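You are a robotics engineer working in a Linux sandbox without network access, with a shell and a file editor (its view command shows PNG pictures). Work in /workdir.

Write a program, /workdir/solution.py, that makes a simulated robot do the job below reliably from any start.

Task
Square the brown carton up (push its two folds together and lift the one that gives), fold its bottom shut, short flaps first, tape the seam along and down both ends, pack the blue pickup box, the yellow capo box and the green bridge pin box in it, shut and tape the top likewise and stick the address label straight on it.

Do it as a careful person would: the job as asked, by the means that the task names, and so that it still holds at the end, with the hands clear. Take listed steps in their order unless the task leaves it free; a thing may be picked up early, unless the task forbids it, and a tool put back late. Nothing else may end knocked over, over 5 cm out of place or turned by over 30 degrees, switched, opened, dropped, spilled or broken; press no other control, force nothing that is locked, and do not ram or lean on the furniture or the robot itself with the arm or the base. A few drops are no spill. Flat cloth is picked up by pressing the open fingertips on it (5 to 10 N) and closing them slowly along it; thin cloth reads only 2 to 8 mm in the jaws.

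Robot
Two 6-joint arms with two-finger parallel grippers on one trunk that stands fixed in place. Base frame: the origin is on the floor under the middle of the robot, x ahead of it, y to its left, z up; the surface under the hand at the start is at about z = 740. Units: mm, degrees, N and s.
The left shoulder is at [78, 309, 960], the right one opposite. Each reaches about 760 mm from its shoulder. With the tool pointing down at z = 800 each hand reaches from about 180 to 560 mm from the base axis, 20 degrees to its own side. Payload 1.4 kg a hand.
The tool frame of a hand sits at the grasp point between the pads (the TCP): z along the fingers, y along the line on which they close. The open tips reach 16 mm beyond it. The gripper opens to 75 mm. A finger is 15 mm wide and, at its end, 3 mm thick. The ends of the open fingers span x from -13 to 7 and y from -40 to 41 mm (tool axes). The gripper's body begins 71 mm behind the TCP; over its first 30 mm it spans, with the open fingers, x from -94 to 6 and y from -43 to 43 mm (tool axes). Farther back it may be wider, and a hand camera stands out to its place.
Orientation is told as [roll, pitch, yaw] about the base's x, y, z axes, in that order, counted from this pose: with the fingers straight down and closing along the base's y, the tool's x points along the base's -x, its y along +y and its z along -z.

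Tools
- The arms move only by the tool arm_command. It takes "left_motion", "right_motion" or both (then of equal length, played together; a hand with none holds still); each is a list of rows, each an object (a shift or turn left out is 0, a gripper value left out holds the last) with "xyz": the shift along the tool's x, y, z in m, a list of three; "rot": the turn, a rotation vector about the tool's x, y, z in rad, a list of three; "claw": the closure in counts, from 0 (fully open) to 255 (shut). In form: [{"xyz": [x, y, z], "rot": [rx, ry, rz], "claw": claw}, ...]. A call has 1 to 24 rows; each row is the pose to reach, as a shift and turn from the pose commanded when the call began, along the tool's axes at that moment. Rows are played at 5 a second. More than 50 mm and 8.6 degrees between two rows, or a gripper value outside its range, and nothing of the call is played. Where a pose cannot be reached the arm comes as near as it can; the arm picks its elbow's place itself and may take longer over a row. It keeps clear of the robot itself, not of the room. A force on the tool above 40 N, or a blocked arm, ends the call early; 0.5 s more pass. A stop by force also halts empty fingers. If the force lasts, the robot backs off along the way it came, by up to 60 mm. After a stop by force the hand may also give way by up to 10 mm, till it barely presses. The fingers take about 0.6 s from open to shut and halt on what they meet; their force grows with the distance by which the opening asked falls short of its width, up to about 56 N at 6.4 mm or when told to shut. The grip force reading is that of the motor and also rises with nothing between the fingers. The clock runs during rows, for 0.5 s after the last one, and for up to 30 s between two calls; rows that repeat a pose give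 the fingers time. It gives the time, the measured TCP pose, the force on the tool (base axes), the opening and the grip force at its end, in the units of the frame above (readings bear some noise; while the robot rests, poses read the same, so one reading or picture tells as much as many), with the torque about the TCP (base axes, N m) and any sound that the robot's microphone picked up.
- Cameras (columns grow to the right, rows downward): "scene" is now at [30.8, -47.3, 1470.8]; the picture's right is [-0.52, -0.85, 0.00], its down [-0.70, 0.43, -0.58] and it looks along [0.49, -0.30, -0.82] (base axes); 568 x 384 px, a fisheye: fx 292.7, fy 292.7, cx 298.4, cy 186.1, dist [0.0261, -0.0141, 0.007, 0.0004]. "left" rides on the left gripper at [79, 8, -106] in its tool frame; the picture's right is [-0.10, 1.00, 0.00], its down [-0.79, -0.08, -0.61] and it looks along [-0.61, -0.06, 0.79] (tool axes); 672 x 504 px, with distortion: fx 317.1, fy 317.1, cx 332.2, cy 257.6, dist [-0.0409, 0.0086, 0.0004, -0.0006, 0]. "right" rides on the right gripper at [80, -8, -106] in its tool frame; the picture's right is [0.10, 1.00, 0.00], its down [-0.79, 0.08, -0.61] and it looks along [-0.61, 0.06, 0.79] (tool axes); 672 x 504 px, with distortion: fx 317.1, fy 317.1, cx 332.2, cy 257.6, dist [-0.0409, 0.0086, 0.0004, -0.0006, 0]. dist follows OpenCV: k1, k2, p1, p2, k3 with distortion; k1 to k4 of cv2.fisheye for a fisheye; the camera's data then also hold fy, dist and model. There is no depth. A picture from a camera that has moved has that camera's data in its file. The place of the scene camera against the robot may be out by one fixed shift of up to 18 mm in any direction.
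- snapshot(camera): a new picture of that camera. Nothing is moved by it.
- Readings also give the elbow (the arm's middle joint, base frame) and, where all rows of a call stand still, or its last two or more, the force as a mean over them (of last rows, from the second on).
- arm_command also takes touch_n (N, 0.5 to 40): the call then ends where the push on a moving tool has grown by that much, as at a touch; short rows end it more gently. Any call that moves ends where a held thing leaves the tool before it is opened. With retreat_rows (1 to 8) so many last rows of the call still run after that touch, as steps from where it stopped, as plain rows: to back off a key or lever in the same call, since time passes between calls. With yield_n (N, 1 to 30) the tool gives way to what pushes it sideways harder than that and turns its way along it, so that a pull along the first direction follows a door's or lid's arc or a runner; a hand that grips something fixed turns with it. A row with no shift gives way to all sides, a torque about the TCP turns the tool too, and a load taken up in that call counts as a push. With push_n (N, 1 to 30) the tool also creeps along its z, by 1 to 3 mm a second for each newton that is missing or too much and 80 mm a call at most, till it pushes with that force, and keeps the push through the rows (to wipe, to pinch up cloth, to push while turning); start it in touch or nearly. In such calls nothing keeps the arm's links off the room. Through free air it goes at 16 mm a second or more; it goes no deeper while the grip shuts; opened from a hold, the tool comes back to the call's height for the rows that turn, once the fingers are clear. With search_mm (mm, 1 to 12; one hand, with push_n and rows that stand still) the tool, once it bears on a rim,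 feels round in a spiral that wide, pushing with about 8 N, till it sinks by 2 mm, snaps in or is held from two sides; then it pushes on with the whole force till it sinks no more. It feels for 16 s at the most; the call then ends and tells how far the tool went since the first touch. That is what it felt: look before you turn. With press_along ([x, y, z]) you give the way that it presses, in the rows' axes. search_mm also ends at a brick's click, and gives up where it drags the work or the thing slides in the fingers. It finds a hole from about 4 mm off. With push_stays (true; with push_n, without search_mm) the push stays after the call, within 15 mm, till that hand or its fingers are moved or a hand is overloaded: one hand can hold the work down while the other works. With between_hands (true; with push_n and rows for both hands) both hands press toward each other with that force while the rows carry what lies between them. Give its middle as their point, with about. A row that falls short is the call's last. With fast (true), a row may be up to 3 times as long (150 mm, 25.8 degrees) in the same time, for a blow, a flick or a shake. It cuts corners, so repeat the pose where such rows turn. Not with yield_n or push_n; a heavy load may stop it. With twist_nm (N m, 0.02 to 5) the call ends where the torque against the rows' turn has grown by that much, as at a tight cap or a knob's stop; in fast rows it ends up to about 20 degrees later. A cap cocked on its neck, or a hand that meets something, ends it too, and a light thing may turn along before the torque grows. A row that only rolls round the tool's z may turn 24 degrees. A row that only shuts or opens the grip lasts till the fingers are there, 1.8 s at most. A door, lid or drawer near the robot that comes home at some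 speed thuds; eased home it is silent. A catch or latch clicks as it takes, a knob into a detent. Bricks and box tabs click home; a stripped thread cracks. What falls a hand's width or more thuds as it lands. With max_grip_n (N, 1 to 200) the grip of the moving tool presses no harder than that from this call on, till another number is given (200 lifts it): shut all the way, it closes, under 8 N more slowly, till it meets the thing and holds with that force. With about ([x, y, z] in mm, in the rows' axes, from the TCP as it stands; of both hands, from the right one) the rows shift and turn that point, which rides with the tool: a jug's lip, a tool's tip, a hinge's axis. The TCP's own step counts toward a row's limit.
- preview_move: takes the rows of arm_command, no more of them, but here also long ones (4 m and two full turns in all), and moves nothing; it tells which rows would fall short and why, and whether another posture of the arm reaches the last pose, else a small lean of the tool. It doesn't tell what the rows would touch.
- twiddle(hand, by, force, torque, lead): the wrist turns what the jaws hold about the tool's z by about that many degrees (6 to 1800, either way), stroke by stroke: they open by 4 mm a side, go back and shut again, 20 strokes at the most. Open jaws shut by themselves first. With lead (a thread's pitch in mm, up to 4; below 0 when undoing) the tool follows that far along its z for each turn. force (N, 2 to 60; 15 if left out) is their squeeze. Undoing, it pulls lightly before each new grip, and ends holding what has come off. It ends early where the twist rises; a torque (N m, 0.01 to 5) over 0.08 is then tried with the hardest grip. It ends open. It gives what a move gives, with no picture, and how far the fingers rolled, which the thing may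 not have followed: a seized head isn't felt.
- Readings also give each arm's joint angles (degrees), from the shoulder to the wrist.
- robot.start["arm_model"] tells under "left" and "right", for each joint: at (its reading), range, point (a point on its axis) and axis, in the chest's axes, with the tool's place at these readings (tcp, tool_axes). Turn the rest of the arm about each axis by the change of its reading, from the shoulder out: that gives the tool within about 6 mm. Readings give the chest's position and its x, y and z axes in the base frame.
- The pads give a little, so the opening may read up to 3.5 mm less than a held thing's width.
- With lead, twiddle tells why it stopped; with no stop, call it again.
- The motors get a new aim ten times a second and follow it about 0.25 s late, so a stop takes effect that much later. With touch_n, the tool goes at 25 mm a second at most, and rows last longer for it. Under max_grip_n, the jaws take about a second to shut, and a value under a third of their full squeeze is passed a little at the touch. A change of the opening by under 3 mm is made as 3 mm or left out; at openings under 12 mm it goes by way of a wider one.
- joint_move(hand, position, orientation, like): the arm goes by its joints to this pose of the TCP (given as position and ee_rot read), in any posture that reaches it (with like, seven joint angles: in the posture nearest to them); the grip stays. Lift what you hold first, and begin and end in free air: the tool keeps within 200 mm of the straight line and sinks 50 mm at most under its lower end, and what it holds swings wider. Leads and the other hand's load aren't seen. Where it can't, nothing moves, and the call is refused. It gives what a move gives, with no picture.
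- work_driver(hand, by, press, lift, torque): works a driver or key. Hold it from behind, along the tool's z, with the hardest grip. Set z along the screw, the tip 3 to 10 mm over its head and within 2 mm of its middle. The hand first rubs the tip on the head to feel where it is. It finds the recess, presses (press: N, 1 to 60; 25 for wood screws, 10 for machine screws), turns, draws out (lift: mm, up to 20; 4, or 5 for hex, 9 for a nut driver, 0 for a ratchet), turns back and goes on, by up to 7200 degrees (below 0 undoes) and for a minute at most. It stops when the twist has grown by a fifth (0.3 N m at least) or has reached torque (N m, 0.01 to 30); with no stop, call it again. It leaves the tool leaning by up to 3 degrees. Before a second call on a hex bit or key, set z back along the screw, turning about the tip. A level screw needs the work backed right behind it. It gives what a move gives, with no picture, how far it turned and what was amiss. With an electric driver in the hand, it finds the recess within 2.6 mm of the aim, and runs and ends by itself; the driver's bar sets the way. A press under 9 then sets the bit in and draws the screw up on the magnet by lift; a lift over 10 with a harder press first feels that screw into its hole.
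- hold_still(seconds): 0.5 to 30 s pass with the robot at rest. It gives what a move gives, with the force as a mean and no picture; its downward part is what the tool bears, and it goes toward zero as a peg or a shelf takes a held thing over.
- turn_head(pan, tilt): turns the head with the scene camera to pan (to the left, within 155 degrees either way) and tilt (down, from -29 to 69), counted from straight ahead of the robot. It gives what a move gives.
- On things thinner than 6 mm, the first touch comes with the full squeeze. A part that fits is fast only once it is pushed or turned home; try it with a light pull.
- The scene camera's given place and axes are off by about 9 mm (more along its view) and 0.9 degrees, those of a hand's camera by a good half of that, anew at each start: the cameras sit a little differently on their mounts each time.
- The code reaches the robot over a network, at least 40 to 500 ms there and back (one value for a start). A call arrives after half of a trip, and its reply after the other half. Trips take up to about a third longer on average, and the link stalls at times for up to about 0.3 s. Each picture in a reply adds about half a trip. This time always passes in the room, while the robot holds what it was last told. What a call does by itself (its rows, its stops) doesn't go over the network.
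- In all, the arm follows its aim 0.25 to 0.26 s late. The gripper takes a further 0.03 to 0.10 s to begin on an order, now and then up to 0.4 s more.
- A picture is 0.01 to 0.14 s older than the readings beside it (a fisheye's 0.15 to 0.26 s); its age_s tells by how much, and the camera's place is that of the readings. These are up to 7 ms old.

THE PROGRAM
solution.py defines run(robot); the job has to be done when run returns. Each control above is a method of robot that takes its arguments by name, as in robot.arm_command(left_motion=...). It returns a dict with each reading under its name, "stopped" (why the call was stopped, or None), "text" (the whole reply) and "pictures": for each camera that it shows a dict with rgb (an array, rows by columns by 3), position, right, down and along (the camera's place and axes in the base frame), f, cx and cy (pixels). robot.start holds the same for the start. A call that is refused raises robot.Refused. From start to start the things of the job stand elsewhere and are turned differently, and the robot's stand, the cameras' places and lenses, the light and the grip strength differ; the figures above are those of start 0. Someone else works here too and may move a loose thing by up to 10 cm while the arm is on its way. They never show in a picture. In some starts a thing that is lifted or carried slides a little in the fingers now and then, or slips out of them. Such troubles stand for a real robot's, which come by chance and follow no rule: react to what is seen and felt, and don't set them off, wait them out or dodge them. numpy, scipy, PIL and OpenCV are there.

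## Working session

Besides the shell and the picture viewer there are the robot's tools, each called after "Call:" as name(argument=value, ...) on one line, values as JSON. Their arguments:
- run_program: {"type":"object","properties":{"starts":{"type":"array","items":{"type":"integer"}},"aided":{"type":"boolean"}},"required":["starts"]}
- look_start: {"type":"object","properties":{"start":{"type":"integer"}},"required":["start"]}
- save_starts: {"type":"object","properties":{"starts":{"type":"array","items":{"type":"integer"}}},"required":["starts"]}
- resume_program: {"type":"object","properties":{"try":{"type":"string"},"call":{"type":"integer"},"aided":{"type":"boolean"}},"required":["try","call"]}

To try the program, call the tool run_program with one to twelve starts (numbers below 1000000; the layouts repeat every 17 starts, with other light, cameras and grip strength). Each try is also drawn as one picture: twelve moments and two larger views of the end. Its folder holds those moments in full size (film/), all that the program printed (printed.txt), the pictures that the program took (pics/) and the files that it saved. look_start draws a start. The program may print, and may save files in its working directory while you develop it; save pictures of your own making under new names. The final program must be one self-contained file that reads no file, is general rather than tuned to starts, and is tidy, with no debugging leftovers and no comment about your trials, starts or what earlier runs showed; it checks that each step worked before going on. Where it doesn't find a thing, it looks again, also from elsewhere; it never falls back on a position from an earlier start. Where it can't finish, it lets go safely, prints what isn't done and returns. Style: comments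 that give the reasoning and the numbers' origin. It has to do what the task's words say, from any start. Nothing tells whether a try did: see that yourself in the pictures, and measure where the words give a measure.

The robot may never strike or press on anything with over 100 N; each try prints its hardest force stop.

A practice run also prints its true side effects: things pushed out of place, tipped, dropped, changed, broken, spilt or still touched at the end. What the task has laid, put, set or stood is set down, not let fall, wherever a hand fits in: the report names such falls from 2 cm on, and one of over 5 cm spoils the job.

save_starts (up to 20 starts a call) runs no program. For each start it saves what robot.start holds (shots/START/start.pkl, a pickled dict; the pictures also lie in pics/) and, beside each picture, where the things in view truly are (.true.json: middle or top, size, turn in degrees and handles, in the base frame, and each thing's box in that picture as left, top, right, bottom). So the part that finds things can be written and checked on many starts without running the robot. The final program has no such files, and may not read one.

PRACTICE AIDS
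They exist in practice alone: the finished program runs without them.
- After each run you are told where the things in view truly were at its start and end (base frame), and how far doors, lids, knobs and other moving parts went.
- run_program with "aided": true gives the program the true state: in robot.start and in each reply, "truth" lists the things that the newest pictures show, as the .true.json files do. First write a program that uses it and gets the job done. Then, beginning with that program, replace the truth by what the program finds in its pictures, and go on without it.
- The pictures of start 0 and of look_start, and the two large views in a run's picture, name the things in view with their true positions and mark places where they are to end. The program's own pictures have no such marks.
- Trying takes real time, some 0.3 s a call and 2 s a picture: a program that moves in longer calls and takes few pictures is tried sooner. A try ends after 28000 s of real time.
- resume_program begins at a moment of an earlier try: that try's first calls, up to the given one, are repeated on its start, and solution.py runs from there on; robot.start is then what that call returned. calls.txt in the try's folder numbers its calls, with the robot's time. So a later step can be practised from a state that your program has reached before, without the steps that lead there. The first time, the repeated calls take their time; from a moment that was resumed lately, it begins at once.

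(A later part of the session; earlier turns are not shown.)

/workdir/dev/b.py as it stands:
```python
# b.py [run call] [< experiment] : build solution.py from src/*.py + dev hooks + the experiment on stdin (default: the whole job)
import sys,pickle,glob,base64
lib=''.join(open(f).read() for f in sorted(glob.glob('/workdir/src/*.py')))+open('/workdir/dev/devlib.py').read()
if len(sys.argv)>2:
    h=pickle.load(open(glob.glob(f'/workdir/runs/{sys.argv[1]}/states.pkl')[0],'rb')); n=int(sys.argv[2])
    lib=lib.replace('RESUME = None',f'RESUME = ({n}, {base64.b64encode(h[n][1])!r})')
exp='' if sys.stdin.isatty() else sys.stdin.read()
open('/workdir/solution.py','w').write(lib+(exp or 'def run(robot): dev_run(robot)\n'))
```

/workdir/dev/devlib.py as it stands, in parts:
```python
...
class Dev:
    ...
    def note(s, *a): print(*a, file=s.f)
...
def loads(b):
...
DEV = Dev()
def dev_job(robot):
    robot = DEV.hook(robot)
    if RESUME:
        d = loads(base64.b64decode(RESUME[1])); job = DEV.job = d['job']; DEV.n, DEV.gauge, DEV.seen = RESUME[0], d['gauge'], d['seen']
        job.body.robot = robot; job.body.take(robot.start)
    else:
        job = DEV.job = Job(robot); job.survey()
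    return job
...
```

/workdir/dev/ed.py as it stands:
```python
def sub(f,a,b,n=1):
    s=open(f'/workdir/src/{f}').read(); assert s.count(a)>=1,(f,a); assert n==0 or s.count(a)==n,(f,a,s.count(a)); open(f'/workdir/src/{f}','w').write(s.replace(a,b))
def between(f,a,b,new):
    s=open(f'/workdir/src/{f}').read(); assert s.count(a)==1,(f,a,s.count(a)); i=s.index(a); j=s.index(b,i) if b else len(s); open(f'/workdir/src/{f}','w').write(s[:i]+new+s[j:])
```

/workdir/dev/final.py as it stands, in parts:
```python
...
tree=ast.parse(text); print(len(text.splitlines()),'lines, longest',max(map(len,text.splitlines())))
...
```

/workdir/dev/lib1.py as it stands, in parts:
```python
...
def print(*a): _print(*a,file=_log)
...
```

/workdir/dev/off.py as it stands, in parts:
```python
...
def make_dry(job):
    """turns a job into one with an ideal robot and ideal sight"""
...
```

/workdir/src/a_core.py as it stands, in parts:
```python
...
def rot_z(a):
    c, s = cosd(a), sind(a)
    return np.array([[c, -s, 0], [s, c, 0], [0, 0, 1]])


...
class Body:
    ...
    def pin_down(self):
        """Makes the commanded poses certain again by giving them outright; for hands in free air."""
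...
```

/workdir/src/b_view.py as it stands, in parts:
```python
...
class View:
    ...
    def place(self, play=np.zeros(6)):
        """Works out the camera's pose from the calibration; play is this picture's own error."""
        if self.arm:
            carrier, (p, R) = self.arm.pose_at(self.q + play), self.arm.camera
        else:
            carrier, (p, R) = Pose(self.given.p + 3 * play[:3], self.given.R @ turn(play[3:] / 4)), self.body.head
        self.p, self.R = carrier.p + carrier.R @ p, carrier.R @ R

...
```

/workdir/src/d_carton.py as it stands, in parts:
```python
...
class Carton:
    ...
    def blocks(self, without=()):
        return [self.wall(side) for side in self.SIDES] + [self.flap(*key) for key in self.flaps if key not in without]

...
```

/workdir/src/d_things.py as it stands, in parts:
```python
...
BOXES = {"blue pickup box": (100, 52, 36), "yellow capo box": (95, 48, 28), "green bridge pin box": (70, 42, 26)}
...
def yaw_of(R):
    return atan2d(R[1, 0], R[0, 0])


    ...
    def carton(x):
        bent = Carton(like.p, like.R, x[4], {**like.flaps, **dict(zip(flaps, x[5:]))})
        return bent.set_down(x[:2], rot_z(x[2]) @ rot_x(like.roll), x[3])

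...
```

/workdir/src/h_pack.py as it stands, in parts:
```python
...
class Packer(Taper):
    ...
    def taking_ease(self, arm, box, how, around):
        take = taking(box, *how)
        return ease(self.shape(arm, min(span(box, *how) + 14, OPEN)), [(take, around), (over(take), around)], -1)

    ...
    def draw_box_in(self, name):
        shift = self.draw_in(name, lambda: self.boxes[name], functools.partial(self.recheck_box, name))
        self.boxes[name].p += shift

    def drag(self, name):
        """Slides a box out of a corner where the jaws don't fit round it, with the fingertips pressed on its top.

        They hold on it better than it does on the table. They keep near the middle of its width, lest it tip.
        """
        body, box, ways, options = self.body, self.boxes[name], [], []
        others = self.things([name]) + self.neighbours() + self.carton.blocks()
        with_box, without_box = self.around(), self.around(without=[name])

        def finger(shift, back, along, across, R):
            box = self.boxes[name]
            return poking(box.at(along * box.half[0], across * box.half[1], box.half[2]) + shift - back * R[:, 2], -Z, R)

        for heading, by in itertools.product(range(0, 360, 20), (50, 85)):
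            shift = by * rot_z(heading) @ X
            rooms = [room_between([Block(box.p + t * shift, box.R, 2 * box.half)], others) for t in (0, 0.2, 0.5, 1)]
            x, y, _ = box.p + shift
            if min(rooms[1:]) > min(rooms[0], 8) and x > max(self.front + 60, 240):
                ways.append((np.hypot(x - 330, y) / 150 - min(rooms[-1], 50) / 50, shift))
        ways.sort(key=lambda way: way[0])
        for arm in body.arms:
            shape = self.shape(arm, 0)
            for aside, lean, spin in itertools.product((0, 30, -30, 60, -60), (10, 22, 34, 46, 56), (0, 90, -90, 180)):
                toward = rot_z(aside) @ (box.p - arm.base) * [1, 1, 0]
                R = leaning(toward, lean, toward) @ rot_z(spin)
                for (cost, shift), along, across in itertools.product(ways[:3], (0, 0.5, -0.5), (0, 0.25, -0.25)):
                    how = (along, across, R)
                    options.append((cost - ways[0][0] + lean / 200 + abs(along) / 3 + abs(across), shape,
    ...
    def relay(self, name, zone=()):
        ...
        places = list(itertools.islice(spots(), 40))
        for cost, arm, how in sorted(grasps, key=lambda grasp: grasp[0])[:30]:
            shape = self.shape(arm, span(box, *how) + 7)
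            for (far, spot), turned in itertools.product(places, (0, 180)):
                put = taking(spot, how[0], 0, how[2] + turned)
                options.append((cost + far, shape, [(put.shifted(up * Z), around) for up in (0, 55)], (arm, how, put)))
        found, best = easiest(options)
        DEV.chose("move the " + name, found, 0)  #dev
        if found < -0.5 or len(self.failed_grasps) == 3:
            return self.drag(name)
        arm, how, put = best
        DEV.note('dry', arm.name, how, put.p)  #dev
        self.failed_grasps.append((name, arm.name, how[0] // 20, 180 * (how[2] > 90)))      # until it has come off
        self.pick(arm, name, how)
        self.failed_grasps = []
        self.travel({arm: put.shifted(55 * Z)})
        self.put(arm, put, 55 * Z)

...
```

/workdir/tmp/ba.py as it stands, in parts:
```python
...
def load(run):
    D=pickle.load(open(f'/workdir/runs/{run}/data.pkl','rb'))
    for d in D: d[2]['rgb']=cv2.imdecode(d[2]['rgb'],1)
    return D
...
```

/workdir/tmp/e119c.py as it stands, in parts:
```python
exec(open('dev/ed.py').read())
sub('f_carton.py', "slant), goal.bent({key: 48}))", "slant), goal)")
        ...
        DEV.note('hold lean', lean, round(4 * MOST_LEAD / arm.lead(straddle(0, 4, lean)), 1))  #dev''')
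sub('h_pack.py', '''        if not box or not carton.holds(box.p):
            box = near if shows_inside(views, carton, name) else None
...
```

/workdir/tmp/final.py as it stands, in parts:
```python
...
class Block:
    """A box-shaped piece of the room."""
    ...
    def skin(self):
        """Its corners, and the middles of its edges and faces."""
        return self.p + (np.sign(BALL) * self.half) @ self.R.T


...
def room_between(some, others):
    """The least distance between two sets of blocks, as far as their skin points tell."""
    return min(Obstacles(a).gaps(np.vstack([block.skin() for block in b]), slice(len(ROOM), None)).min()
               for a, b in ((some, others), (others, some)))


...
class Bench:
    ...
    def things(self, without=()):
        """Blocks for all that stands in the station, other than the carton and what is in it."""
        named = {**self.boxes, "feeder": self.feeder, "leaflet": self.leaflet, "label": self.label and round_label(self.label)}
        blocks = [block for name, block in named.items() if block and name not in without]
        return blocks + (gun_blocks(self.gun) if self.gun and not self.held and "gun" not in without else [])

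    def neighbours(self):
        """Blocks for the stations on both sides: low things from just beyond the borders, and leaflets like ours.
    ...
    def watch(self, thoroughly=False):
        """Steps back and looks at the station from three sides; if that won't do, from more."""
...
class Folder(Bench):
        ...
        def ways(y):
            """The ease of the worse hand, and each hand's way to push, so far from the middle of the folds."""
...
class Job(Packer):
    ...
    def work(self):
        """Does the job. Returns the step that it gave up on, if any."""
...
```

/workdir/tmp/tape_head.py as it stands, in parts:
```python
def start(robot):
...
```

```bash
cd /workdir && export OMP_NUM_THREADS=1 OPENBLAS_NUM_THREADS=1 && python3 - <<'E'
exec(open('dev/ed.py').read())
sub('h_pack.py','''        if found < -0.5 or len(self.failed_grasps) == 3:
''','''        if found < -0.5:
''',1)
sub('h_pack.py','''        self.boxes[name].p += shift
        self.failed_grasps = []
''','''        self.boxes[name].p += shift
''',1)
E
cat > tmp/mc.py <<'E'
# mc.py seed seconds [run]: boxes displaced at random just before they are first taken; dry run until packed
from off import *
import io,contextlib as cl
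seed,limit=int(sys.argv[1]),float(sys.argv[2]); rng=np.random.default_rng(seed); T0=time.time()
runs=sorted(glob.glob('/workdir/runs/12[0]_*/states.pkl')+glob.glob('/workdir/runs/11[89]_*/states.pkl'))
bylay={}
for r in runs: bylay[int(re.search(r'start(\d+)',r).group(1))%17]=r
cases=[]
for lay,r in sorted(bylay.items()):
    S=pickle.load(open(r,'rb')); seen=set()
    for call,(name,st) in sorted(S.items()):
        m=re.match(r'pack the (.*)',name)
        if m and m.group(1) not in seen: seen.add(m.group(1)); cases.append((lay,r.split('/')[-2],call,m.group(1),st))
print(len(cases),'cases; layouts',sorted(bylay))
class Done(BaseException): pass
def attempt(st,name,place):
    job=make_dry(loads(st)['job']); b=job.boxes[name]; job.boxes[name]=Block([place[0],place[1],b.p[2]],rot_z(place[2]),2*b.half); log=[]
    def step(j,n):
        if name in j.packed: raise Done
        log.append(n.split()[0])
        if len(log)>9: raise Done
    DEV.step=step; DEV.note=lambda *a: log.append('DRAG') if a[0]=='drag' else log.append('!'+str(a[2])[:40]) if len(a)>2 and isinstance(a[1],str) and a[1]=='TROUBLE' else None
    DEV.chose=lambda what,found,*a: log.append(f'{what.split()[0]}:{found:.2f}') if what.split()[0] in('get','reach','move') else None
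    try:
        with cl.redirect_stdout(io.StringIO()): job.work()
    except Done: pass
    return name in job.packed,log
if __name__=='__main__':
  if len(sys.argv)>3:
    lay,key=int(sys.argv[3]),sys.argv[4]; c=[c for c in cases if c[0]==lay and c[3].startswith(key)][0]; t=time.time()
    print(attempt(c[4],c[3],[float(v) for v in sys.argv[5:8]]),round(time.time()-t)); sys.exit()
  n=0
  while time.time()-T0<limit:
    lay,run,call,name,st=cases[rng.integers(len(cases))]; job=loads(st)['job']
    if name not in job.boxes: continue
    b=job.boxes[name]; a=rng.uniform(0,360); d=rng.uniform(50,100); yaw=yaw_of(b.R)+rng.uniform(-25,25)
    nb=Block(b.p+d*rot_z(a)@X,rot_z(yaw),2*b.half); sk=nb.skin()
    room=room_between([nb],job.things([name,'label'])+job.carton.blocks())
    if room<1 or nb.p[0]<job.front+30 or sk[:,1].max()>job.border+45: continue
    n+=1
    around=None; job.boxes[name]=nb
    # quick pass: an ample square grasp exists
    around=job.around(without=[name])
    if any(job.taking_ease(arm,nb,(p,0,f),around)>0.5 for arm in job.body.arms for p in (0,-20,20,-40,40) for f in (0,180)): continue
    t=time.time(); ok,log=attempt(st,name,[*nb.p[:2],yaw])
    print(n,'ok  ' if ok else 'FAIL',lay,name.split()[0],round(nb.p[0]),round(nb.p[1]),round(yaw),'room',round(room),round(time.time()-t),'s',' '.join(log)[:170],flush=True)
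  print('samples',n)
E
dev/py tmp/mc.py 0 0 0 yellow 504 97 120
```

```text
42 cases; layouts [0, 1, 2, 3, 4, 5, 6, 7, 8, 9, 10, 12, 15, 16]
(True, ['pack', 'reach:-inf', 'move:1.00', 'pack']) 2
```

```bash
cd /workdir && export OMP_NUM_THREADS=1 OPENBLAS_NUM_THREADS=1 && timeout 200 dev/py tmp/mc.py 1 150 > tmp/mc1.txt & cd /workdir && export OMP_NUM_THREADS=1 OPENBLAS_NUM_THREADS=1 && timeout 200 dev/py tmp/mc.py 2 150 > tmp/mc2.txt; wait; cat tmp/mc1.txt tmp/mc2.txt | cut -c1-200; python3 dev/b.py < /dev/null
```

```text
42 cases; layouts [0, 1, 2, 3, 4, 5, 6, 7, 8, 9, 10, 12, 15, 16]
6 ok   15 green 619 121 93 room 1 4 s pack move:1.00 pack
7 ok   8 blue 213 43 -197 room 18 4 s pack move:1.00 pack
11 ok   12 green 519 176 123 room 43 4 s pack move:1.00 pack
25 ok   7 green 569 46 62 room 93 6 s pack move:1.00 pack
27 ok   10 green 585 83 88 room 91 6 s pack move:1.00 pack
33 ok   9 green 464 68 109 room 12 9 s pack reach:-2.18 move:0.85 pack
35 ok   2 green 639 76 148 room 25 4 s pack move:1.00 pack
40 ok   15 green 507 20 58 room 93 4 s pack move:1.00 pack
43 ok   8 green 168 -21 -68 room 144 16 s pack reach:-inf move:-inf get:1.00 DRAG pack
50 ok   15 green 611 135 81 room 18 4 s pack move:1.00 pack
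51 ok   6 yellow 509 106 77 room 23 3 s pack move:1.00 pack
52 ok   15 green 596 98 98 room 22 4 s pack move:1.00 pack
55 ok   7 green 542 -3 78 room 65 7 s pack move:1.00 pack
60 ok   1 blue 215 114 105 room 22 2 s pack move:1.00 pack
62 ok   15 green 608 51 65 room 6 4 s pack move:1.00 pack
63 ok   3 green 508 196 133 room 2 2 s pack move:1.00 pack
69 ok   0 green 503 -63 37 room 13 5 s pack reach:0.73 pack move:1.00 pack
70 ok   9 green 427 -31 70 room 28 8 s pack move:1.00 pack
78 ok   7 green 562 17 101 room 92 7 s pack move:1.00 pack
80 ok   15 green 604 75 86 room 15 4 s pack move:1.00 pack
86 FAIL 1 blue 188 93 82 room 57 4 s pack reach:-inf move:-inf get:-inf !no way to get at the blue pickup box place pack reach:-inf move:-inf get:-inf !no way to get at the blue pickup box place
88 ok   8 green 188 -44 -72 room 116 17 s pack reach:-inf move:1.00 pack
89 ok   3 blue 177 171 81 room 141 5 s pack reach:-inf move:-inf get:1.00 DRAG pack
98 ok   10 green 607 89 78 room 71 7 s pack move:1.00 pack
109 ok   9 green 442 36 102 room 29 16 s pack reach:0.28 pack
samples 109
42 cases; layouts [0, 1, 2, 3, 4, 5, 6, 7, 8, 9, 10, 12, 15, 16]
4 ok   0 green 511 54 23 room 1 5 s pack move:1.00 pack
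7 ok   9 green 437 97 105 room 39 9 s pack reach:0.49 pack
13 ok   1 yellow 227 92 95 room 119 2 s pack move:1.00 pack
14 ok   7 green 600 -30 57 room 59 11 s pack move:1.00 pack
15 ok   1 blue 207 99 105 room 29 2 s pack move:0.98 pack
20 ok   1 blue 175 -33 107 room 85 6 s pack reach:-inf move:-inf get:1.00 DRAG pack move:1.00 pack
26 ok   9 green 429 117 89 room 50 9 s pack move:1.00 pack
30 ok   9 blue 187 -68 136 room 60 3 s pack reach:-inf move:-inf get:1.00 DRAG pack
35 ok   5 blue 219 140 90 room 85 2 s pack move:1.00 pack
54 ok   15 green 584 133 89 room 39 4 s pack move:1.00 pack
56 ok   7 green 565 55 99 room 105 7 s pack move:1.00 pack
58 ok   9 blue 262 -37 120 room 36 4 s pack move:1.00 pack
62 ok   3 green 491 180 131 room 18 2 s pack move:1.00 pack
66 ok   3 blue 206 170 70 room 110 2 s pack move:1.00 pack
76 ok   9 blue 193 -57 145 room 65 4 s pack reach:-inf move:-inf get:1.00 DRAG pack
78 ok   8 green 216 -73 -77 room 80 18 s pack move:1.00 pack
89 ok   10 green 585 40 94 room 83 8 s pack move:1.00 pack
92 ok   9 green 410 9 96 room 64 7 s pack
99 ok   8 blue 252 107 -180 room 79 2 s pack move:1.00 pack
107 ok   12 green 553 78 111 room 63 3 s pack move:1.00 pack
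109 ok   0 yellow 488 144 111 room 9 2 s pack move:1.00 pack
112 ok   8 yellow 468 25 43 room 5 2 s pack move:1.00 pack
114 ok   7 green 605 94 70 room 61 6 s pack move:1.00 pack
118 ok   10 green 662 -14 78 room 4 10 s pack reach:-1.98 move:0.85 pack
124 ok   1 green 450 121 185 room 7 6 s pack move:0.85 pack
129 ok   7 green 572 113 91 room 103 6 s pack move:1.00 pack
137 ok   12 green 603 71 111 room 26 6 s pack reach:-0.80 move:1.00 pack
samples 137
```

Call:
run_program(starts=[204], aided=true)

```text
start 204: the program ran to its end; ended at 447 s after 185 calls; force stops 0; side effects: order carton front bottom is still touched; picture: runs/124_start204/film.png
truly, at the start (base frame, mm): brown carton middle [316.0, -141.0, 742.0], turned -73.0 degrees; blue pickup box middle [301.0, 97.0, 758.0], turned 33.0 degrees; brown carton inside top [274.0, -154.0, 818.0], turned -73.0 degrees; yellow capo box middle [437.0, 114.0, 754.0], turned 108.0 degrees; green bridge pin box middle [465.0, 1.0, 753.0], turned -165.0 degrees; address label middle [571.0, 99.0, 815.0], turned -75.0 degrees; brown carton left wall middle [306.0, -107.0, 748.0], turned to 2.0 degrees (shut 90.0, open 0.0); brown carton front top flap middle [401.0, -114.0, 742.0], turned to 0.0 degrees (shut 90.0, open 0.0); brown carton back wall middle [361.0, -284.0, 751.0], turned to 178.0 degrees (shut 90.0, open 0.0); brown carton left top flap middle [387.0, -82.0, 748.0], turned to 0.0 degrees (shut 90.0, open 0.0); brown carton back top flap middle [446.0, -257.0, 751.0], turned to 0.0 degrees (shut 90.0, open 0.0); brown carton front bottom flap middle [232.0, -167.0, 742.0], turned to 0.0 degrees (shut 90.0, open 0.0); brown carton left bottom flap middle [225.0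, -132.0, 748.0], turned to 0.0 degrees (shut 90.0, open 0.0); chrome dome knob middle [310.0, 240.0, 749.0], turned -90.0 degrees; new potentiometer middle [363.0, 231.0, 758.0], turned -90.0 degrees; knurled brass nut middle [256.0, 250.0, 756.0], turned -90.0 degrees
truly, at the end (base frame, mm): brown carton middle [344.0, -137.0, 866.0], turned -86.0 degrees; blue pickup box middle [301.0, 97.0, 758.0], turned 33.0 degrees; brown carton inside top [420.0, -132.0, 911.0], turned -86.0 degrees; yellow capo box middle [437.0, 114.0, 754.0], turned 108.0 degrees; green bridge pin box middle [249.0, 13.0, 753.0], turned -29.0 degrees; brown carton front bottom flap middle [343.0, -138.0, 955.0], turned to -0.3 degrees (shut 90.0, open 0.0); brown carton left bottom flap middle [412.0, -36.0, 951.0], turned to 0.0 degrees (shut 90.0, open 0.0); brown carton left wall middle [412.0, -36.0, 866.0], turned to 78.0 degrees (shut 90.0, open 0.0); brown carton back bottom flap middle [498.0, -158.0, 955.0], turned to -2.7 degrees (shut 90.0, open 0.0); brown carton right bottom flap middle [427.0, -259.0, 951.0], turned to -0.0 degrees (shut 90.0, open 0.0); brown carton front top flap middle [344.0, -137.0, 778.0], turned to 1.2 degrees (shut 90.0, open 0.0); brown carton back wall middle [496.0, -158.0, 866.0], turned to 102.0 degrees (shut 90.0, open 0.0); brown carton right wall middle [427.0, -259.0, 866.0], turned to 78.0 degrees (shut 90.0, open 0.0); brown carton back top flap middle [496.0, -158.0, 778.0], turned to 0.3 degrees (shut 90.0, open 0.0); brown carton right top flap middle [427.0, -259.0, 782.0], turned to -0.0 degrees (shut 90.0, open 0.0); label feeder middle [596.0, 106.0, 777.0], turned -75.0 degrees
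truly, parts that move: brown carton left wall turns from 90 (shut) to 0 (open) degrees: 2 at the start, 2 to 135 on the way, 78 at the end; brown carton front top flap turns from 90 (shut) to 0 (open) degrees: 0 at the start, 0 to 1.4 on the way, 1.2 at the end; brown carton back wall turns from 90 (shut) to 0 (open) degrees: 178 at the start, 45 to 178 on the way, 102 at the end; brown carton left top flap turns from 90 (shut) to 0 (open) degrees: 0 at the start, 0 to 0 on the way, 0 at the end; brown carton back top flap turns from 90 (shut) to 0 (open) degrees: 0 at the start, 0 to 0.3 on the way, 0.3 at the end; brown carton front bottom flap turns from 90 (shut) to 0 (open) degrees: 0 at the start, -0.3 to 0.2 on the way, -0.3 at the end; brown carton left bottom flap turns from 90 (shut) to 0 (open) degrees: 0 at the start, 0 to 0 on the way, 0 at the end; brown carton back bottom flap turns from 90 (shut) to 0 (open) degrees: 0 at the start, -14.2 to 0 on the way, -2.7 at the end
crash
```

```bash
cd /workdir && tail -32 runs/124_start204/log.txt | cut -c1-200; cat runs/124_start204/printed.txt | tail -20 | cut -c1-200
```

```text
box blue pickup box [100.  52.  36.] [306.6  92.4  32.6   0.5] 0.74
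box blue pickup box (100, 52, 36) [306.6  92.4  32.7   0.5] 0.78
box yellow capo box [95. 48. 28.] [443.6 109.  107.8  -0.9] 0.81
box green bridge pin box [70. 42. 26.] [254.6   9.7 150.2   0.9] 0.9
gun [ 464.1 -557.6   25.9    1.3    0.    -0. ] 0.93
label [575.5  94.2 -75.1   0.1] 0.96
   174 watch [423 -152 867] y-86 r270 sq78 BB-5 | err [1 0 0] [0 0 0] sq-0 
dry spot 0.01 [417 -232 865] y-99 r90 sq90 
dry spot 0.01 [417 -215 865] y-55 r90 sq90 
dry gun spot (array([ 0.,  0., -0.]), np.float64(0.0)) 0.0
== 174 fold the right bottom flap #1 (242 s)
dry spot 0.01 [417 -161 865] y-88 r270 sq78 
choose fold a short flap 0.68 [] 
route left 0.0 11 [13 13] 
recheck 0.95 [ 0.2 -0.9  0.7]
   177 close [424 -153 867] y-87 r270 sq78 BB-4 | err [1 -1 1] [0 0 0] sq-0 
seize flap 2.6 56.2
END crash Traceback (most recent call last):
  File "solution.py", line 3305, in dev_run
    job = dev_job(robot); left = job.work(); DEV.note('END', left, DEV.n, round(time.time() - DEV.t0), 'clock', job.body.reply['clock']); print('END', left)
                                 ~~~~~~~~^^
  File "solution.py", line 3103, in work
    step()
    ~~~~^^
  File "solution.py", line 2998, in <lambda>
    yield from self.in_place(f"fold the {arm.name} {which} flap", angles[arm.name] < 66, lambda: self.fold_short(arm), self.mid_table)
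                                                                                                 ~~~~~~~~~~~~~~~^^^^^
  File "solution.py", line 2101, in fold_short
    self.drag(other, lambda carton: grasp(carton, hold), goal)
    ~~~~~~~~~^^^^^^^^^^^^^^^^^^^^^^^^^^^^^^^^^^^^^^^^^^^^^^^^^
TypeError: Packer.drag() takes 2 positional arguments but 4 were given

crash
```

```bash
cd /workdir && export OMP_NUM_THREADS=1 OPENBLAS_NUM_THREADS=1 && python3 - <<'E'
exec(open('dev/ed.py').read())
sub('h_pack.py','    def drag(self, name):','    def slide_out(self, name):',1)
sub('h_pack.py','return self.drag(name)','return self.slide_out(name)',1)
E
cat >> dev/final.py <<'E'
chain=[n for n in tree.body if isinstance(n,ast.ClassDef) and (n.name=='Bench' or any(getattr(b,'id','') not in ('Exception','Trouble','Block') for b in n.bases))]
print('clashes',[k for k,v in collections.Counter(m.name for c in chain for m in c.body if isinstance(m,ast.FunctionDef) and m.name!='__init__').items() if v>1],[c.name for c in chain])
E
python3 dev/final.py tmp/final.py | tail -1
cat > tmp/mcd.py <<'E'
import sys; sys.argv=['',0,0]
exec(open('/workdir/tmp/mc.py').read().split("if __name__")[0])
c=[c for c in cases if c[0]==1 and c[3].startswith('blue')][0]; job=loads(c[4])['job']; name=c[3]; b=job.boxes[name]
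print(job.front,job.border,{k:(b.p.round(),round(yaw_of(b.R))) for k,b in job.boxes.items()})
box=job.boxes[name]=Block([188,93,b.p[2]],rot_z(82),2*b.half)
others = job.things([name]) + job.neighbours() + job.carton.blocks()
for heading, by in itertools.product(range(0, 360, 20), (50, 85)):
    shift = by * rot_z(heading) @ X
    if shift[0]>10: print(heading,by,(box.p+shift).round(),np.round([room_between([Block(box.p + t * shift, box.R, 2 * box.half)], others) for t in (0, 0.2, 0.5, 1)]))
E
dev/py tmp/mcd.py
```

```text
clashes [] ['Bench', 'Folder', 'Taper', 'Packer', 'Job']
42 cases; layouts [0, 1, 2, 3, 4, 5, 6, 7, 8, 9, 10, 12, 15, 16]
138.0 160.0 {'blue pickup box': (array([222.,  50., 759.]), 88), 'green bridge pin box': (array([410.,  79., 753.]), 175), 'yellow capo box': (array([299.,  69., 756.]), 90)}
0 50 [238.  93. 759.] [44. 44. 31.  7.]
0 85 [273.  93. 759.] [ 44.  39.  14. -14.]
20 50 [235. 110. 759.] [44. 40. 34. 12.]
20 85 [268. 122. 759.] [ 44.  38.  19. -14.]
40 50 [226. 125. 759.] [44. 37. 28. 12.]
40 85 [253. 148. 759.] [ 44.  33.  17. -11.]
60 50 [213. 136. 759.] [44. 35. 22.  1.]
60 85 [230. 167. 759.] [ 44.  29.   7. -19.]
80 85 [203. 177. 759.] [ 44.  27.   2. -19.]
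280 85 [203.   9. 759.] [44. 51. 46. 39.]
300 50 [213.  50. 759.] [44. 50. 41. 29.]
300 85 [230.  19. 759.] [44. 46. 32. 11.]
320 50 [226.  61. 759.] [44. 48. 35. 15.]
320 85 [253.  38. 759.] [ 44.  42.  21. -10.]
340 50 [235.  76. 759.] [44. 46. 32.  7.]
340 85 [268.  64. 759.] [ 44.  40.  15. -14.]
```

```bash
cd /workdir && export OMP_NUM_THREADS=1 OPENBLAS_NUM_THREADS=1 && python3 - <<'E'
exec(open('dev/ed.py').read())
sub('h_pack.py','''            if min(rooms[1:]) > min(rooms[0], 8) and x > max(self.front + 60, 240):
                ways.append((np.hypot(x - 330, y) / 150 - min(rooms[-1], 50) / 50, shift))
''','''            if min(rooms[1:]) > min(rooms[0], 8) and x > self.front + 55:       # nearer than 24 cm, the arms' deck is in the hand's way
                ways.append((np.hypot(x - 330, y) / 150 + max(0, 240 - x) / 40 - min(rooms[-1], 50) / 50, shift))
''',1)
E
dev/py tmp/mc.py 0 0 1 blue 188 93 82; python3 dev/b.py 124_start204 174 < /dev/null
```

```text
42 cases; layouts [0, 1, 2, 3, 4, 5, 6, 7, 8, 9, 10, 12, 15, 16]
(True, ['pack', 'reach:-inf', 'move:-inf', 'get:1.00', 'DRAG', 'pack', 'move:1.00', 'pack']) 6
```

Call:
resume_program(try="runs/124_start204", call=174, aided=true)

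```text
start 204: the program ran to its end; ended at 2113 s after 781 calls; force stops 0; side effects: none; picture: runs/125_start204/film.png
truly, at the start (base frame, mm): brown carton middle [316.0, -141.0, 742.0], turned -73.0 degrees; blue pickup box middle [301.0, 97.0, 758.0], turned 33.0 degrees; brown carton inside top [274.0, -154.0, 818.0], turned -73.0 degrees; yellow capo box middle [437.0, 114.0, 754.0], turned 108.0 degrees; green bridge pin box middle [465.0, 1.0, 753.0], turned -165.0 degrees; address label middle [571.0, 99.0, 815.0], turned -75.0 degrees; brown carton left wall middle [306.0, -107.0, 748.0], turned to 2.0 degrees (shut 90.0, open 0.0); brown carton front top flap middle [401.0, -114.0, 742.0], turned to 0.0 degrees (shut 90.0, open 0.0); brown carton back wall middle [361.0, -284.0, 751.0], turned to 178.0 degrees (shut 90.0, open 0.0); brown carton left top flap middle [387.0, -82.0, 748.0], turned to 0.0 degrees (shut 90.0, open 0.0); brown carton back top flap middle [446.0, -257.0, 751.0], turned to 0.0 degrees (shut 90.0, open 0.0); brown carton front bottom flap middle [232.0, -167.0, 742.0], turned to 0.0 degrees (shut 90.0, open 0.0); brown carton left bottom flap middle [225.0, -132.0, 748.0], turned to 0.0 degrees (shut 90.0, open 0.0); chrome dome knob middle [310.0, 240.0, 749.0], turned -90.0 degrees; new potentiometer middle [363.0, 231.0, 758.0], turned -90.0 degrees; knurled brass nut middle [256.0, 250.0, 756.0], turned -90.0 degrees
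truly, at the end (base frame, mm): brown carton middle [475.0, -163.0, 792.0], turned -54.0 degrees; address label middle [416.0, -209.0, 845.0], turned -144.0 degrees; brown carton back top flap middle [385.0, -236.0, 843.0], turned to 90.1 degrees (shut 90.0, open 0.0); brown carton back wall middle [354.0, -258.0, 792.0], turned to 92.6 degrees (shut 90.0, open 0.0); brown carton right top flap middle [457.0, -271.0, 839.0], turned to 90.1 degrees (shut 90.0, open 0.0); brown carton left top flap middle [372.0, -150.0, 837.0], turned to 93.6 degrees (shut 90.0, open 0.0); brown carton front top flap middle [444.0, -185.0, 843.0], turned to 90.1 degrees (shut 90.0, open 0.0); brown carton right wall middle [480.0, -301.0, 792.0], turned to 87.4 degrees (shut 90.0, open 0.0); brown carton back bottom flap middle [385.0, -236.0, 742.0], turned to 90.0 degrees (shut 90.0, open 0.0); knurled brass nut middle [256.0, 250.0, 756.0], turned -90.0 degrees; brown carton left wall middle [349.0, -120.0, 792.0], turned to 87.4 degrees (shut 90.0, open 0.0); chrome dome knob middle [310.0, 240.0, 749.0], turned -90.0 degrees; new potentiometer middle [363.0, 231.0, 758.0], turned -90.0 degrees; knurled brass nut middle [256.0, 300.0, 756.0], turned -90.0 degrees; cream coil cover middle [422.0, 230.0, 749.0], turned -90.0 degrees; chrome dome knob middle [310.0, 300.0, 749.0], turned -90.0 degrees
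truly, parts that move: brown carton left wall turns from 90 (shut) to 0 (open) degrees: 2 at the start, 2 to 135 on the way, 87.4 at the end; brown carton front top flap turns from 90 (shut) to 0 (open) degrees: 0 at the start, -8.8 to 90.3 on the way, 90.1 at the end; brown carton back wall turns from 90 (shut) to 0 (open) degrees: 178 at the start, 45 to 178 on the way, 92.6 at the end; brown carton left top flap turns from 90 (shut) to 0 (open) degrees: 0 at the start, 0 to 166.8 on the way, 93.6 at the end; brown carton back top flap turns from 90 (shut) to 0 (open) degrees: 0 at the start, -0.1 to 90.4 on the way, 90.1 at the end; brown carton front bottom flap turns from 90 (shut) to 0 (open) degrees: 0 at the start, -2.3 to 90.4 on the way, 89.9 at the end; brown carton left bottom flap turns from 90 (shut) to 0 (open) degrees: 0 at the start, 0 to 167.2 on the way, 89.7 at the end; brown carton back bottom flap turns from 90 (shut) to 0 (open) degrees: 0 at the start, -14.2 to 90.4 on the way, 90 at the end
END None
```

```bash
cd /workdir; sed -n '/pack the yellow capo box #1/,/pack the green bridge pin box #1/p' runs/125_start204/log.txt | grep -v "^gun\|^label\|^dry spot\|^dry gun" | cut -c1-190
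```

```text
== 521 pack the yellow capo box #1 (553 s)
grasps [(0.3, 'left', (-30, 0, 180)), (0.42, 'left', (-10, 8, 180))]
choose move the yellow capo box 1.0 [] 
dry left (-30, 0, 180) [337.   -3.1 768.9]
route left 0.0 11 [13 13] 
box yellow capo box [95. 48. 28.] [442.8 108.8 107.4  -0.6] 0.86
   524 yellow capo box  err [-1 -1 -1]
seize yellow capo box 46.8 27.4
route left 0.0 7 [12. 13.] 
above [-0.5 -1.5  0.2]
down [-1.4 -0.4  1. ]
route left 0.0 17 [13 13] 
carton 0.96 [ 408.  -215.4  792.6] 90
box yellow capo box [95. 48. 28.] [333.1 -12.2  59.8   0.5] 0.83
box green bridge pin box [70. 42. 26.] [254.7   9.4 149.4   0.5] 0.81
   541 watch [408 -215 793] y-83 r90 sq88 FB90 FT-4 RB90 BB90 LB90 | err [1 0 0] [0 0 0] sq0 
== 541 pack the yellow capo box #2 (572 s)
choose pack the yellow capo box 0.22 [11, -1, 0] station 0/4 room 25 q[6 27 122 21 89 93] gap -2 to 15 [362 -228 762] by [-19 -35 4 0]
route left 0.0 17 [13 13] 
route right 0.0 18 [13 13] 
box yellow capo box [95. 48. 28.] [332.8 -10.4  59.7   0.8] 0.84
   545 yellow capo box  err [0 0 1]
seize yellow capo box 46.8 26.2
route right 0.0 22 [13 13] 
recheck 0.78 [-0.1 -2.4  0.5]
   553 close [408 -218 793] y-83 r90 sq88 FB90 FT-4 RB90 BB90 LB90 | err [1 -2 1] [0 0 0] sq0 
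above [-0.3 -0.4  0.5]
down [ 2.2 -0.2  0.5]
route right 0.0 26 [13 13] 
recheck 0.92 [-2.8 -0.1  1.5]
   566 close [405 -218 795] y-83 r90 sq88 FB90 FT-3 RB90 BB90 LB90 | err [1 -1 2] [0 0 0] sq1 
box yellow capo box [95. 48. 28.] [ 422.6 -216.7  -82.3   -4.2] 0.87
   566 yellow capo box  err [0 -1 1] in carton [0 -34 -17] yaw 1 tilt 0 age 0
route right 0.0 10 [13 13] 
route left 0.0 17 [13 13] 
carton 0.94 [ 404.5 -215.9  793.3] 90
box green bridge pin box [70. 42. 26.] [254.9   9.9 150.2  -0.1] 0.87
   571 watch [404 -216 793] y-83 r90 sq88 FB90 FT-4 RB90 BB90 LB90 | err [0 0 1] [0 0 0] sq0 
== 571 pack the green bridge pin box #1 (600 s)
```

```bash
cd /workdir && export OMP_NUM_THREADS=1 OPENBLAS_NUM_THREADS=1 && cat > tmp/mcd.py <<'E'
import sys; sys.argv=['',0,0]
exec(open('/workdir/tmp/mc.py').read().split("if __name__")[0])
st=pickle.load(open('/workdir/runs/125_start204/states.pkl','rb'))[521][1]; name='yellow capo box'
job=loads(st)['job']; print('feeder',job.feeder.p.round(),round(yaw_of(job.feeder.R)),job.feeder.half,'label',job.label.p.round(),round(yaw_of(job.label.R)),job.border,job.front)
for place in ([510,92,120],[508,92,119],[512,91,120],[514,92,121],[506,94,120]):
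    b=Block([*place[:2],754],rot_z(place[2]),BOXES[name]); print(place,round(room_between([b],[job.feeder]),1),attempt(st,name,place))
E
dev/py tmp/mcd.py; grep -n "def pin_down" -A22 src/a_core.py | cut -d- -f2- | cut -c1-170; grep -n "def dev_job" -A26 dev/devlib.py | cut -d- -f2- | cut -c1-220; cat dev/b.py | cut -c1-200; sed -n 515,545p runs/123_start204/calls.txt | tr '\n' ';'
```

```text
42 cases; layouts [0, 1, 2, 3, 4, 5, 6, 7, 8, 9, 10, 12, 15, 16]
feeder [601.  99. 778.] -75 [60.  59.  37.5] label [575.  92. 815.] -75 155.0 198.0
[510, 92, 120] -4.9 (True, ['pack', 'reach:-2.22', 'move:-inf', 'get:1.00', 'DRAG', 'pack'])
[508, 92, 119] -2.3 (True, ['pack', 'reach:-1.93', 'move:-inf', 'get:1.00', 'DRAG', 'pack'])
[512, 91, 120] -6.6 (True, ['pack', 'reach:-2.49', 'move:-inf', 'get:1.00', 'DRAG', 'pack'])
[514, 92, 121] -9.4 (True, ['pack', 'reach:-2.70', 'move:-inf', 'get:1.00', 'DRAG', 'pack'])
[506, 94, 120] -1.5 (True, ['pack', 'reach:-1.93', 'move:1.00', 'pack'])
296:    def pin_down(self):
        """Makes the commanded poses certain again by giving them outright; for hands in free air."""
        for arm in self.arms if self.adrift else ():
            position, angles = self.reply[arm.name + "_position"], self.reply[arm.name + "_ee_rot"]
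            self.take(self.robot.joint_move(hand=arm.name, position=list(position), orientation=list(angles),
                                            like=list(self.reply[arm.name + "_joint angles"])))
            DEV.note('pinned', arm.name, arm.told.p - position, arm.chain(arm.q)[2].p - position)  #dev
            arm.told, arm.goal = Pose(position, rpy(*angles)), arm.pose
        self.adrift = False

    def play(self, paths, widths=None, **options):
        """Plays a list of poses for each arm, together."""
        for arm, path in paths.items():
            if min(arm.room(pose) for pose in path) < -2:
                DEV.note('dry', 'unreachable', [(i, len(path), p.p, arm.joints_for(p).round()) for i, p in enumerate(path) if arm.room(p) < -2][::3])  #dev
                raise Unreachable(f"the {arm.name} arm cannot reach")
        aims = [{arm: arm.command_for(path[min(i, len(path) - 1)]) for arm, path in paths.items()}
                for i in range(max(map(len, paths.values())))]
        while aims:
            aims = self.send(aims, widths or {}, options)

    def send(self, aims, widths, options):
        """Makes one call toward the aims, which are poses to command, and returns those that are left."""
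162:def dev_job(robot):
    robot = DEV.hook(robot)
    if RESUME:
        d = loads(base64.b64decode(RESUME[1])); job = DEV.job = d['job']; DEV.n, DEV.gauge, DEV.seen = RESUME[0], d['gauge'], d['seen']
        job.body.robot = robot; job.body.take(robot.start)
    else:
        job = DEV.job = Job(robot); job.survey()
    return job
def dev_run(robot, stop_at=None):
    DEV.stop_at = stop_at
    try:
        job = dev_job(robot); left = job.work(); DEV.note('END', left, DEV.n, round(time.time() - DEV.t0), 'clock', job.body.reply['clock']); print('END', left)
        t = DEV.truth.get('address label')
        if t and DEV.gauge: DEV.note('label', I((DEV.at(t['centre']) - job.carton.middle) @ job.carton.R), 'yaw', t['yaw'] - yaw_of(job.carton.R), t['tilt'], t['size'])
    except SystemExit: DEV.note('END stop')
    except Exception: DEV.note('END crash', traceback.format_exc()); print('crash')
# b.py [run call] [< experiment] : build solution.py from src/*.py + dev hooks + the experiment on stdin (default: the whole job)
import sys,pickle,glob,base64
lib=''.join(open(f).read() for f in sorted(glob.glob('/workdir/src/*.py')))+open('/workdir/dev/devlib.py').read()
if len(sys.argv)>2:
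    h=pickle.load(open(glob.glob(f'/workdir/runs/{sys.argv[1]}/states.pkl')[0],'rb')); n=int(sys.argv[2])
    lib=lib.replace('RESUME = None',f'RESUME = ({n}, {base64.b64encode(h[n][1])!r})')
exp='' if sys.stdin.isatty() else sys.stdin.read()
open('/workdir/solution.py','w').write(lib+(exp or 'def run(robot): dev_run(robot)\n'))
515 1178.3 s snapshot;516 1182.2 s arm_command;517 1182.8 s snapshot;518 1183.5 s snapshot;519 1184.3 s snapshot;520 1191.7 s arm_command;521 1192.2 s snapshot;522 1193.0 s snapshot;523 1194.9 s arm_command;524 1196.1 s arm_command;525 1198.3 s arm_command;526 1200.3 s arm_command;527 1203.7 s arm_command;528 1204.3 s snapshot;529 1205.1 s snapshot;530 1205.8 s snapshot;531 1210.8 s arm_command;532 1211.3 s snapshot;533 1216.2 s arm_command;534 1219.1 s arm_command;535 1219.6 s snapshot;536 1222.7 s arm_command;537 1229.8 s arm_command;538 1231.1 s arm_command;539 1232.9 s arm_command;540 1234.9 s arm_command;541 1236.3 s arm_command;542 1236.8 s snapshot;543 1237.6 s snapshot;544 1238.3 s snapshot;545 1243.2 s arm_command;
```

```bash
cd /workdir && grep -n "stop_at" dev/devlib.py | cut -c1-200; sed -n 545,557p runs/123_start204/calls.txt | tr '\n' ';'; python3 dev/b.py 125_start204 521 <<'E'
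def run(robot):
    DEV.stop_at = 'pack the green bridge pin box'
    try:
        job = dev_job(robot); job.body.adrift = True; job.body.pin_down(); job.watch(True); print(job.work())
    except SystemExit: DEV.note('END stop')
    except Exception: DEV.note('END crash', traceback.format_exc()); print('crash')
E
```

```text
25:        s.n = 0; s.truth = {}; s.states = {}; s.t0 = time.time(); s.gauge = None; s.job = None; s.seen = None; s.stop_at = None; s.aided = False; s.want = False
52:        if s.stop_at and s.stop_at(job, name): raise SystemExit
170:def dev_run(robot, stop_at=None):
171:    DEV.stop_at = stop_at
545 1243.2 s arm_command;546 1243.7 s snapshot;547 1248.8 s arm_command;548 1251.7 s arm_command;549 1252.2 s snapshot;550 1255.3 s arm_command;551 1266.4 s arm_command;552 1268.0 s arm_command;553 1271.6 s arm_command;554 1277.0 s arm_command;555 1277.7 s snapshot;556 1278.5 s snapshot;557 1279.3 s snapshot;
```

Call:
resume_program(try="runs/123_start204", call=555, aided=true)

```text
start 204: the program ran to its end; ended at 1314 s after 16 calls; force stops 0; side effects: none; picture: runs/126_start204/film.png
truly, at the start (base frame, mm): brown carton middle [316.0, -141.0, 742.0], turned -73.0 degrees; blue pickup box middle [301.0, 97.0, 758.0], turned 33.0 degrees; brown carton inside top [274.0, -154.0, 818.0], turned -73.0 degrees; yellow capo box middle [437.0, 114.0, 754.0], turned 108.0 degrees; green bridge pin box middle [465.0, 1.0, 753.0], turned -165.0 degrees; address label middle [571.0, 99.0, 815.0], turned -75.0 degrees; brown carton left wall middle [306.0, -107.0, 748.0], turned to 2.0 degrees (shut 90.0, open 0.0); brown carton front top flap middle [401.0, -114.0, 742.0], turned to 0.0 degrees (shut 90.0, open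 0.0); brown carton back wall middle [361.0, -284.0, 751.0], turned to 178.0 degrees (shut 90.0, open 0.0); brown carton left top flap middle [387.0, -82.0, 748.0], turned to 0.0 degrees (shut 90.0, open 0.0); brown carton back top flap middle [446.0, -257.0, 751.0], turned to 0.0 degrees (shut 90.0, open 0.0); brown carton front bottom flap middle [232.0, -167.0, 742.0], turned to 0.0 degrees (shut 90.0, open 0.0); brown carton left bottom flap middle [225.0, -132.0, 748.0], turned to 0.0 degrees (shut 90.0, open 0.0); chrome dome knob middle [310.0, 240.0, 749.0], turned -90.0 degrees; new potentiometer middle [363.0, 231.0, 758.0], turned -90.0 degrees; knurled brass nut middle [256.0, 250.0, 756.0], turned -90.0 degrees
truly, at the end (base frame, mm): brown carton middle [478.0, -200.0, 792.0], turned -80.0 degrees; blue pickup box middle [354.0, -225.0, 765.0], turned 100.0 degrees; yellow capo box middle [504.0, 97.0, 754.0], turned 120.0 degrees; green bridge pin box middle [248.0, 12.0, 753.0], turned -29.0 degrees; address label middle [571.0, 99.0, 815.0], turned -75.0 degrees; brown carton back top flap middle [328.0, -233.0, 881.0], turned to 0.4 degrees (shut 90.0, open 0.0); brown carton right top flap middle [422.0, -327.0, 877.0], turned to -0.0 degrees (shut 90.0, open 0.0); brown carton back wall middle [328.0, -234.0, 792.0], turned to 92.6 degrees (shut 90.0, open 0.0); brown carton right wall middle [422.0, -327.0, 792.0], turned to 87.4 degrees (shut 90.0, open 0.0); brown carton front top flap middle [479.0, -200.0, 881.0], turned to -2.5 degrees (shut 90.0, open 0.0); brown carton left top flap middle [383.0, -107.0, 877.0], turned to 0.0 degrees (shut 90.0, open 0.0); brown carton right bottom flap middle [414.0, -290.0, 746.0], turned to 89.8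 degrees (shut 90.0, open 0.0); knurled brass nut middle [256.0, 250.0, 756.0], turned -90.0 degrees; chrome dome knob middle [310.0, 240.0, 749.0], turned -90.0 degrees; new potentiometer middle [363.0, 231.0, 758.0], turned -90.0 degrees; knurled brass nut middle [256.0, 300.0, 756.0], turned -90.0 degrees
truly, parts that move: brown carton left wall turns from 90 (shut) to 0 (open) degrees: 2 at the start, 2 to 135 on the way, 87.4 at the end; brown carton front top flap turns from 90 (shut) to 0 (open) degrees: 0 at the start, -9.7 to 3.9 on the way, -2.5 at the end; brown carton back wall turns from 90 (shut) to 0 (open) degrees: 178 at the start, 45 to 178 on the way, 92.6 at the end; brown carton left top flap turns from 90 (shut) to 0 (open) degrees: 0 at the start, 0 to 0 on the way, 0 at the end; brown carton back top flap turns from 90 (shut) to 0 (open) degrees: 0 at the start, -0.1 to 3.2 on the way, 0.4 at the end; brown carton front bottom flap turns from 90 (shut) to 0 (open) degrees: 0 at the start, -2 to 90.4 on the way, 90.1 at the end; brown carton left bottom flap turns from 90 (shut) to 0 (open) degrees: 0 at the start, 0 to 165.8 on the way, 89.8 at the end; brown carton back bottom flap turns from 90 (shut) to 0 (open) degrees: 0 at the start, -13.7 to 90.3 on the way, 90 at the end
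crash
```

```bash
cd /workdir && tail -22 runs/126_start204/log.txt | cut -c1-160 | grep -v "^gun\|^label\|File\|\^\^"; python3 dev/b.py 125_start204 521 <<'E'
def run(robot):
    DEV.stop_at = lambda job, name: name.startswith('pack the green')
    try:
        job = dev_job(robot); job.body.adrift = True; job.body.pin_down(); print(job.work())
    except SystemExit: DEV.note('END stop')
    except Exception: DEV.note('END crash', traceback.format_exc()); print('crash')
E
```

```text
   534 watch [407 -220 793] y-80 r90 sq88 FB90 FT-4 RB90 BB90 LB90 | err [1 1 0] [0 0 0] sq0 
carton 0.96 [ 407.7 -220.8  792.7] 90
box yellow capo box [95. 48. 28.] [511.4  91.5 120.9  -1. ] 0.88
box green bridge pin box [70. 42. 26.] [254.2   8.4 149.8   0.3] 0.88
   537 watch [408 -221 793] y-80 r90 sq88 FB90 FT-4 RB90 BB90 LB90 | err [1 0 0] [0 0 0] sq0 
== 537 pack the yellow capo box #1 (416 s)
END crash Traceback (most recent call last):
    job = dev_job(robot); job.body.adrift = True; job.body.pin_down(); job.watch(True); print(job.work())
    DEV.step(self, name)  #dev
    if s.stop_at and s.stop_at(job, name): raise SystemExit
TypeError: 'str' object is not callable
```

Call:
resume_program(try="runs/123_start204", call=555, aided=true)

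```text
start 204: the program ran to its end; ended at 1551 s after 110 calls; force stops 0; side effects: none; picture: runs/127_start204/film.png
truly, at the start (base frame, mm): brown carton middle [316.0, -141.0, 742.0], turned -73.0 degrees; blue pickup box middle [301.0, 97.0, 758.0], turned 33.0 degrees; brown carton inside top [274.0, -154.0, 818.0], turned -73.0 degrees; yellow capo box middle [437.0, 114.0, 754.0], turned 108.0 degrees; green bridge pin box middle [465.0, 1.0, 753.0], turned -165.0 degrees; address label middle [571.0, 99.0, 815.0], turned -75.0 degrees; brown carton left wall middle [306.0, -107.0, 748.0], turned to 2.0 degrees (shut 90.0, open 0.0); brown carton front top flap middle [401.0, -114.0, 742.0], turned to 0.0 degrees (shut 90.0, open 0.0); brown carton back wall middle [361.0, -284.0, 751.0], turned to 178.0 degrees (shut 90.0, open 0.0); brown carton left top flap middle [387.0, -82.0, 748.0], turned to 0.0 degrees (shut 90.0, open 0.0); brown carton back top flap middle [446.0, -257.0, 751.0], turned to 0.0 degrees (shut 90.0, open 0.0); brown carton front bottom flap middle [232.0, -167.0, 742.0], turned to 0.0 degrees (shut 90.0, open 0.0); brown carton left bottom flap middle [225.0, -132.0, 748.0], turned to 0.0 degrees (shut 90.0, open 0.0); chrome dome knob middle [310.0, 240.0, 749.0], turned -90.0 degrees; new potentiometer middle [363.0, 231.0, 758.0], turned -90.0 degrees; knurled brass nut middle [256.0, 250.0, 756.0], turned -90.0 degrees
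truly, at the end (base frame, mm): brown carton middle [475.0, -201.0, 792.0], turned -80.0 degrees; blue pickup box middle [352.0, -225.0, 765.0], turned 100.0 degrees; yellow capo box middle [415.0, -217.0, 761.0], turned 99.0 degrees; green bridge pin box middle [248.0, 12.0, 753.0], turned -29.0 degrees; address label middle [571.0, 99.0, 815.0], turned -75.0 degrees; brown carton back top flap middle [325.0, -234.0, 881.0], turned to 0.4 degrees (shut 90.0, open 0.0); brown carton right top flap middle [420.0, -327.0, 877.0], turned to -0.0 degrees (shut 90.0, open 0.0); brown carton back wall middle [325.0, -234.0, 792.0], turned to 92.6 degrees (shut 90.0, open 0.0); brown carton right wall middle [419.0, -327.0, 792.0], turned to 87.4 degrees (shut 90.0, open 0.0); brown carton front top flap middle [477.0, -201.0, 881.0], turned to -2.5 degrees (shut 90.0, open 0.0); brown carton left top flap middle [381.0, -107.0, 877.0], turned to 0.0 degrees (shut 90.0, open 0.0); brown carton right bottom flap middle [411.0, -290.0, 746.0], turned to 89.8 degrees (shut 90.0, open 0.0); knurled brass nut middle [256.0, 250.0, 756.0], turned -90.0 degrees; chrome dome knob middle [310.0, 240.0, 749.0], turned -90.0 degrees; new potentiometer middle [363.0, 231.0, 758.0], turned -90.0 degrees; knurled brass nut middle [256.0, 300.0, 756.0], turned -90.0 degrees
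truly, parts that move: brown carton left wall turns from 90 (shut) to 0 (open) degrees: 2 at the start, 2 to 87.4 on the way, 87.4 at the end; brown carton front top flap turns from 90 (shut) to 0 (open) degrees: 0 at the start, -2.5 to 0 on the way, -2.5 at the end; brown carton back wall turns from 90 (shut) to 0 (open) degrees: 178 at the start, 92.6 to 178 on the way, 92.6 at the end; brown carton left top flap turns from 90 (shut) to 0 (open) degrees: 0 at the start, 0 to 0 on the way, 0 at the end; brown carton back top flap turns from 90 (shut) to 0 (open) degrees: 0 at the start, 0 to 0.4 on the way, 0.4 at the end; brown carton front bottom flap turns from 90 (shut) to 0 (open) degrees: 0 at the start, 0 to 90.1 on the way, 90.1 at the end; brown carton left bottom flap turns from 90 (shut) to 0 (open) degrees: 0 at the start, 0 to 89.8 on the way, 89.8 at the end; brown carton right wall turns from 90 (shut) to 0 (open) degrees: 87.4 at the start, 87.4 to 87.4 on the way, 87.4 at the end
```

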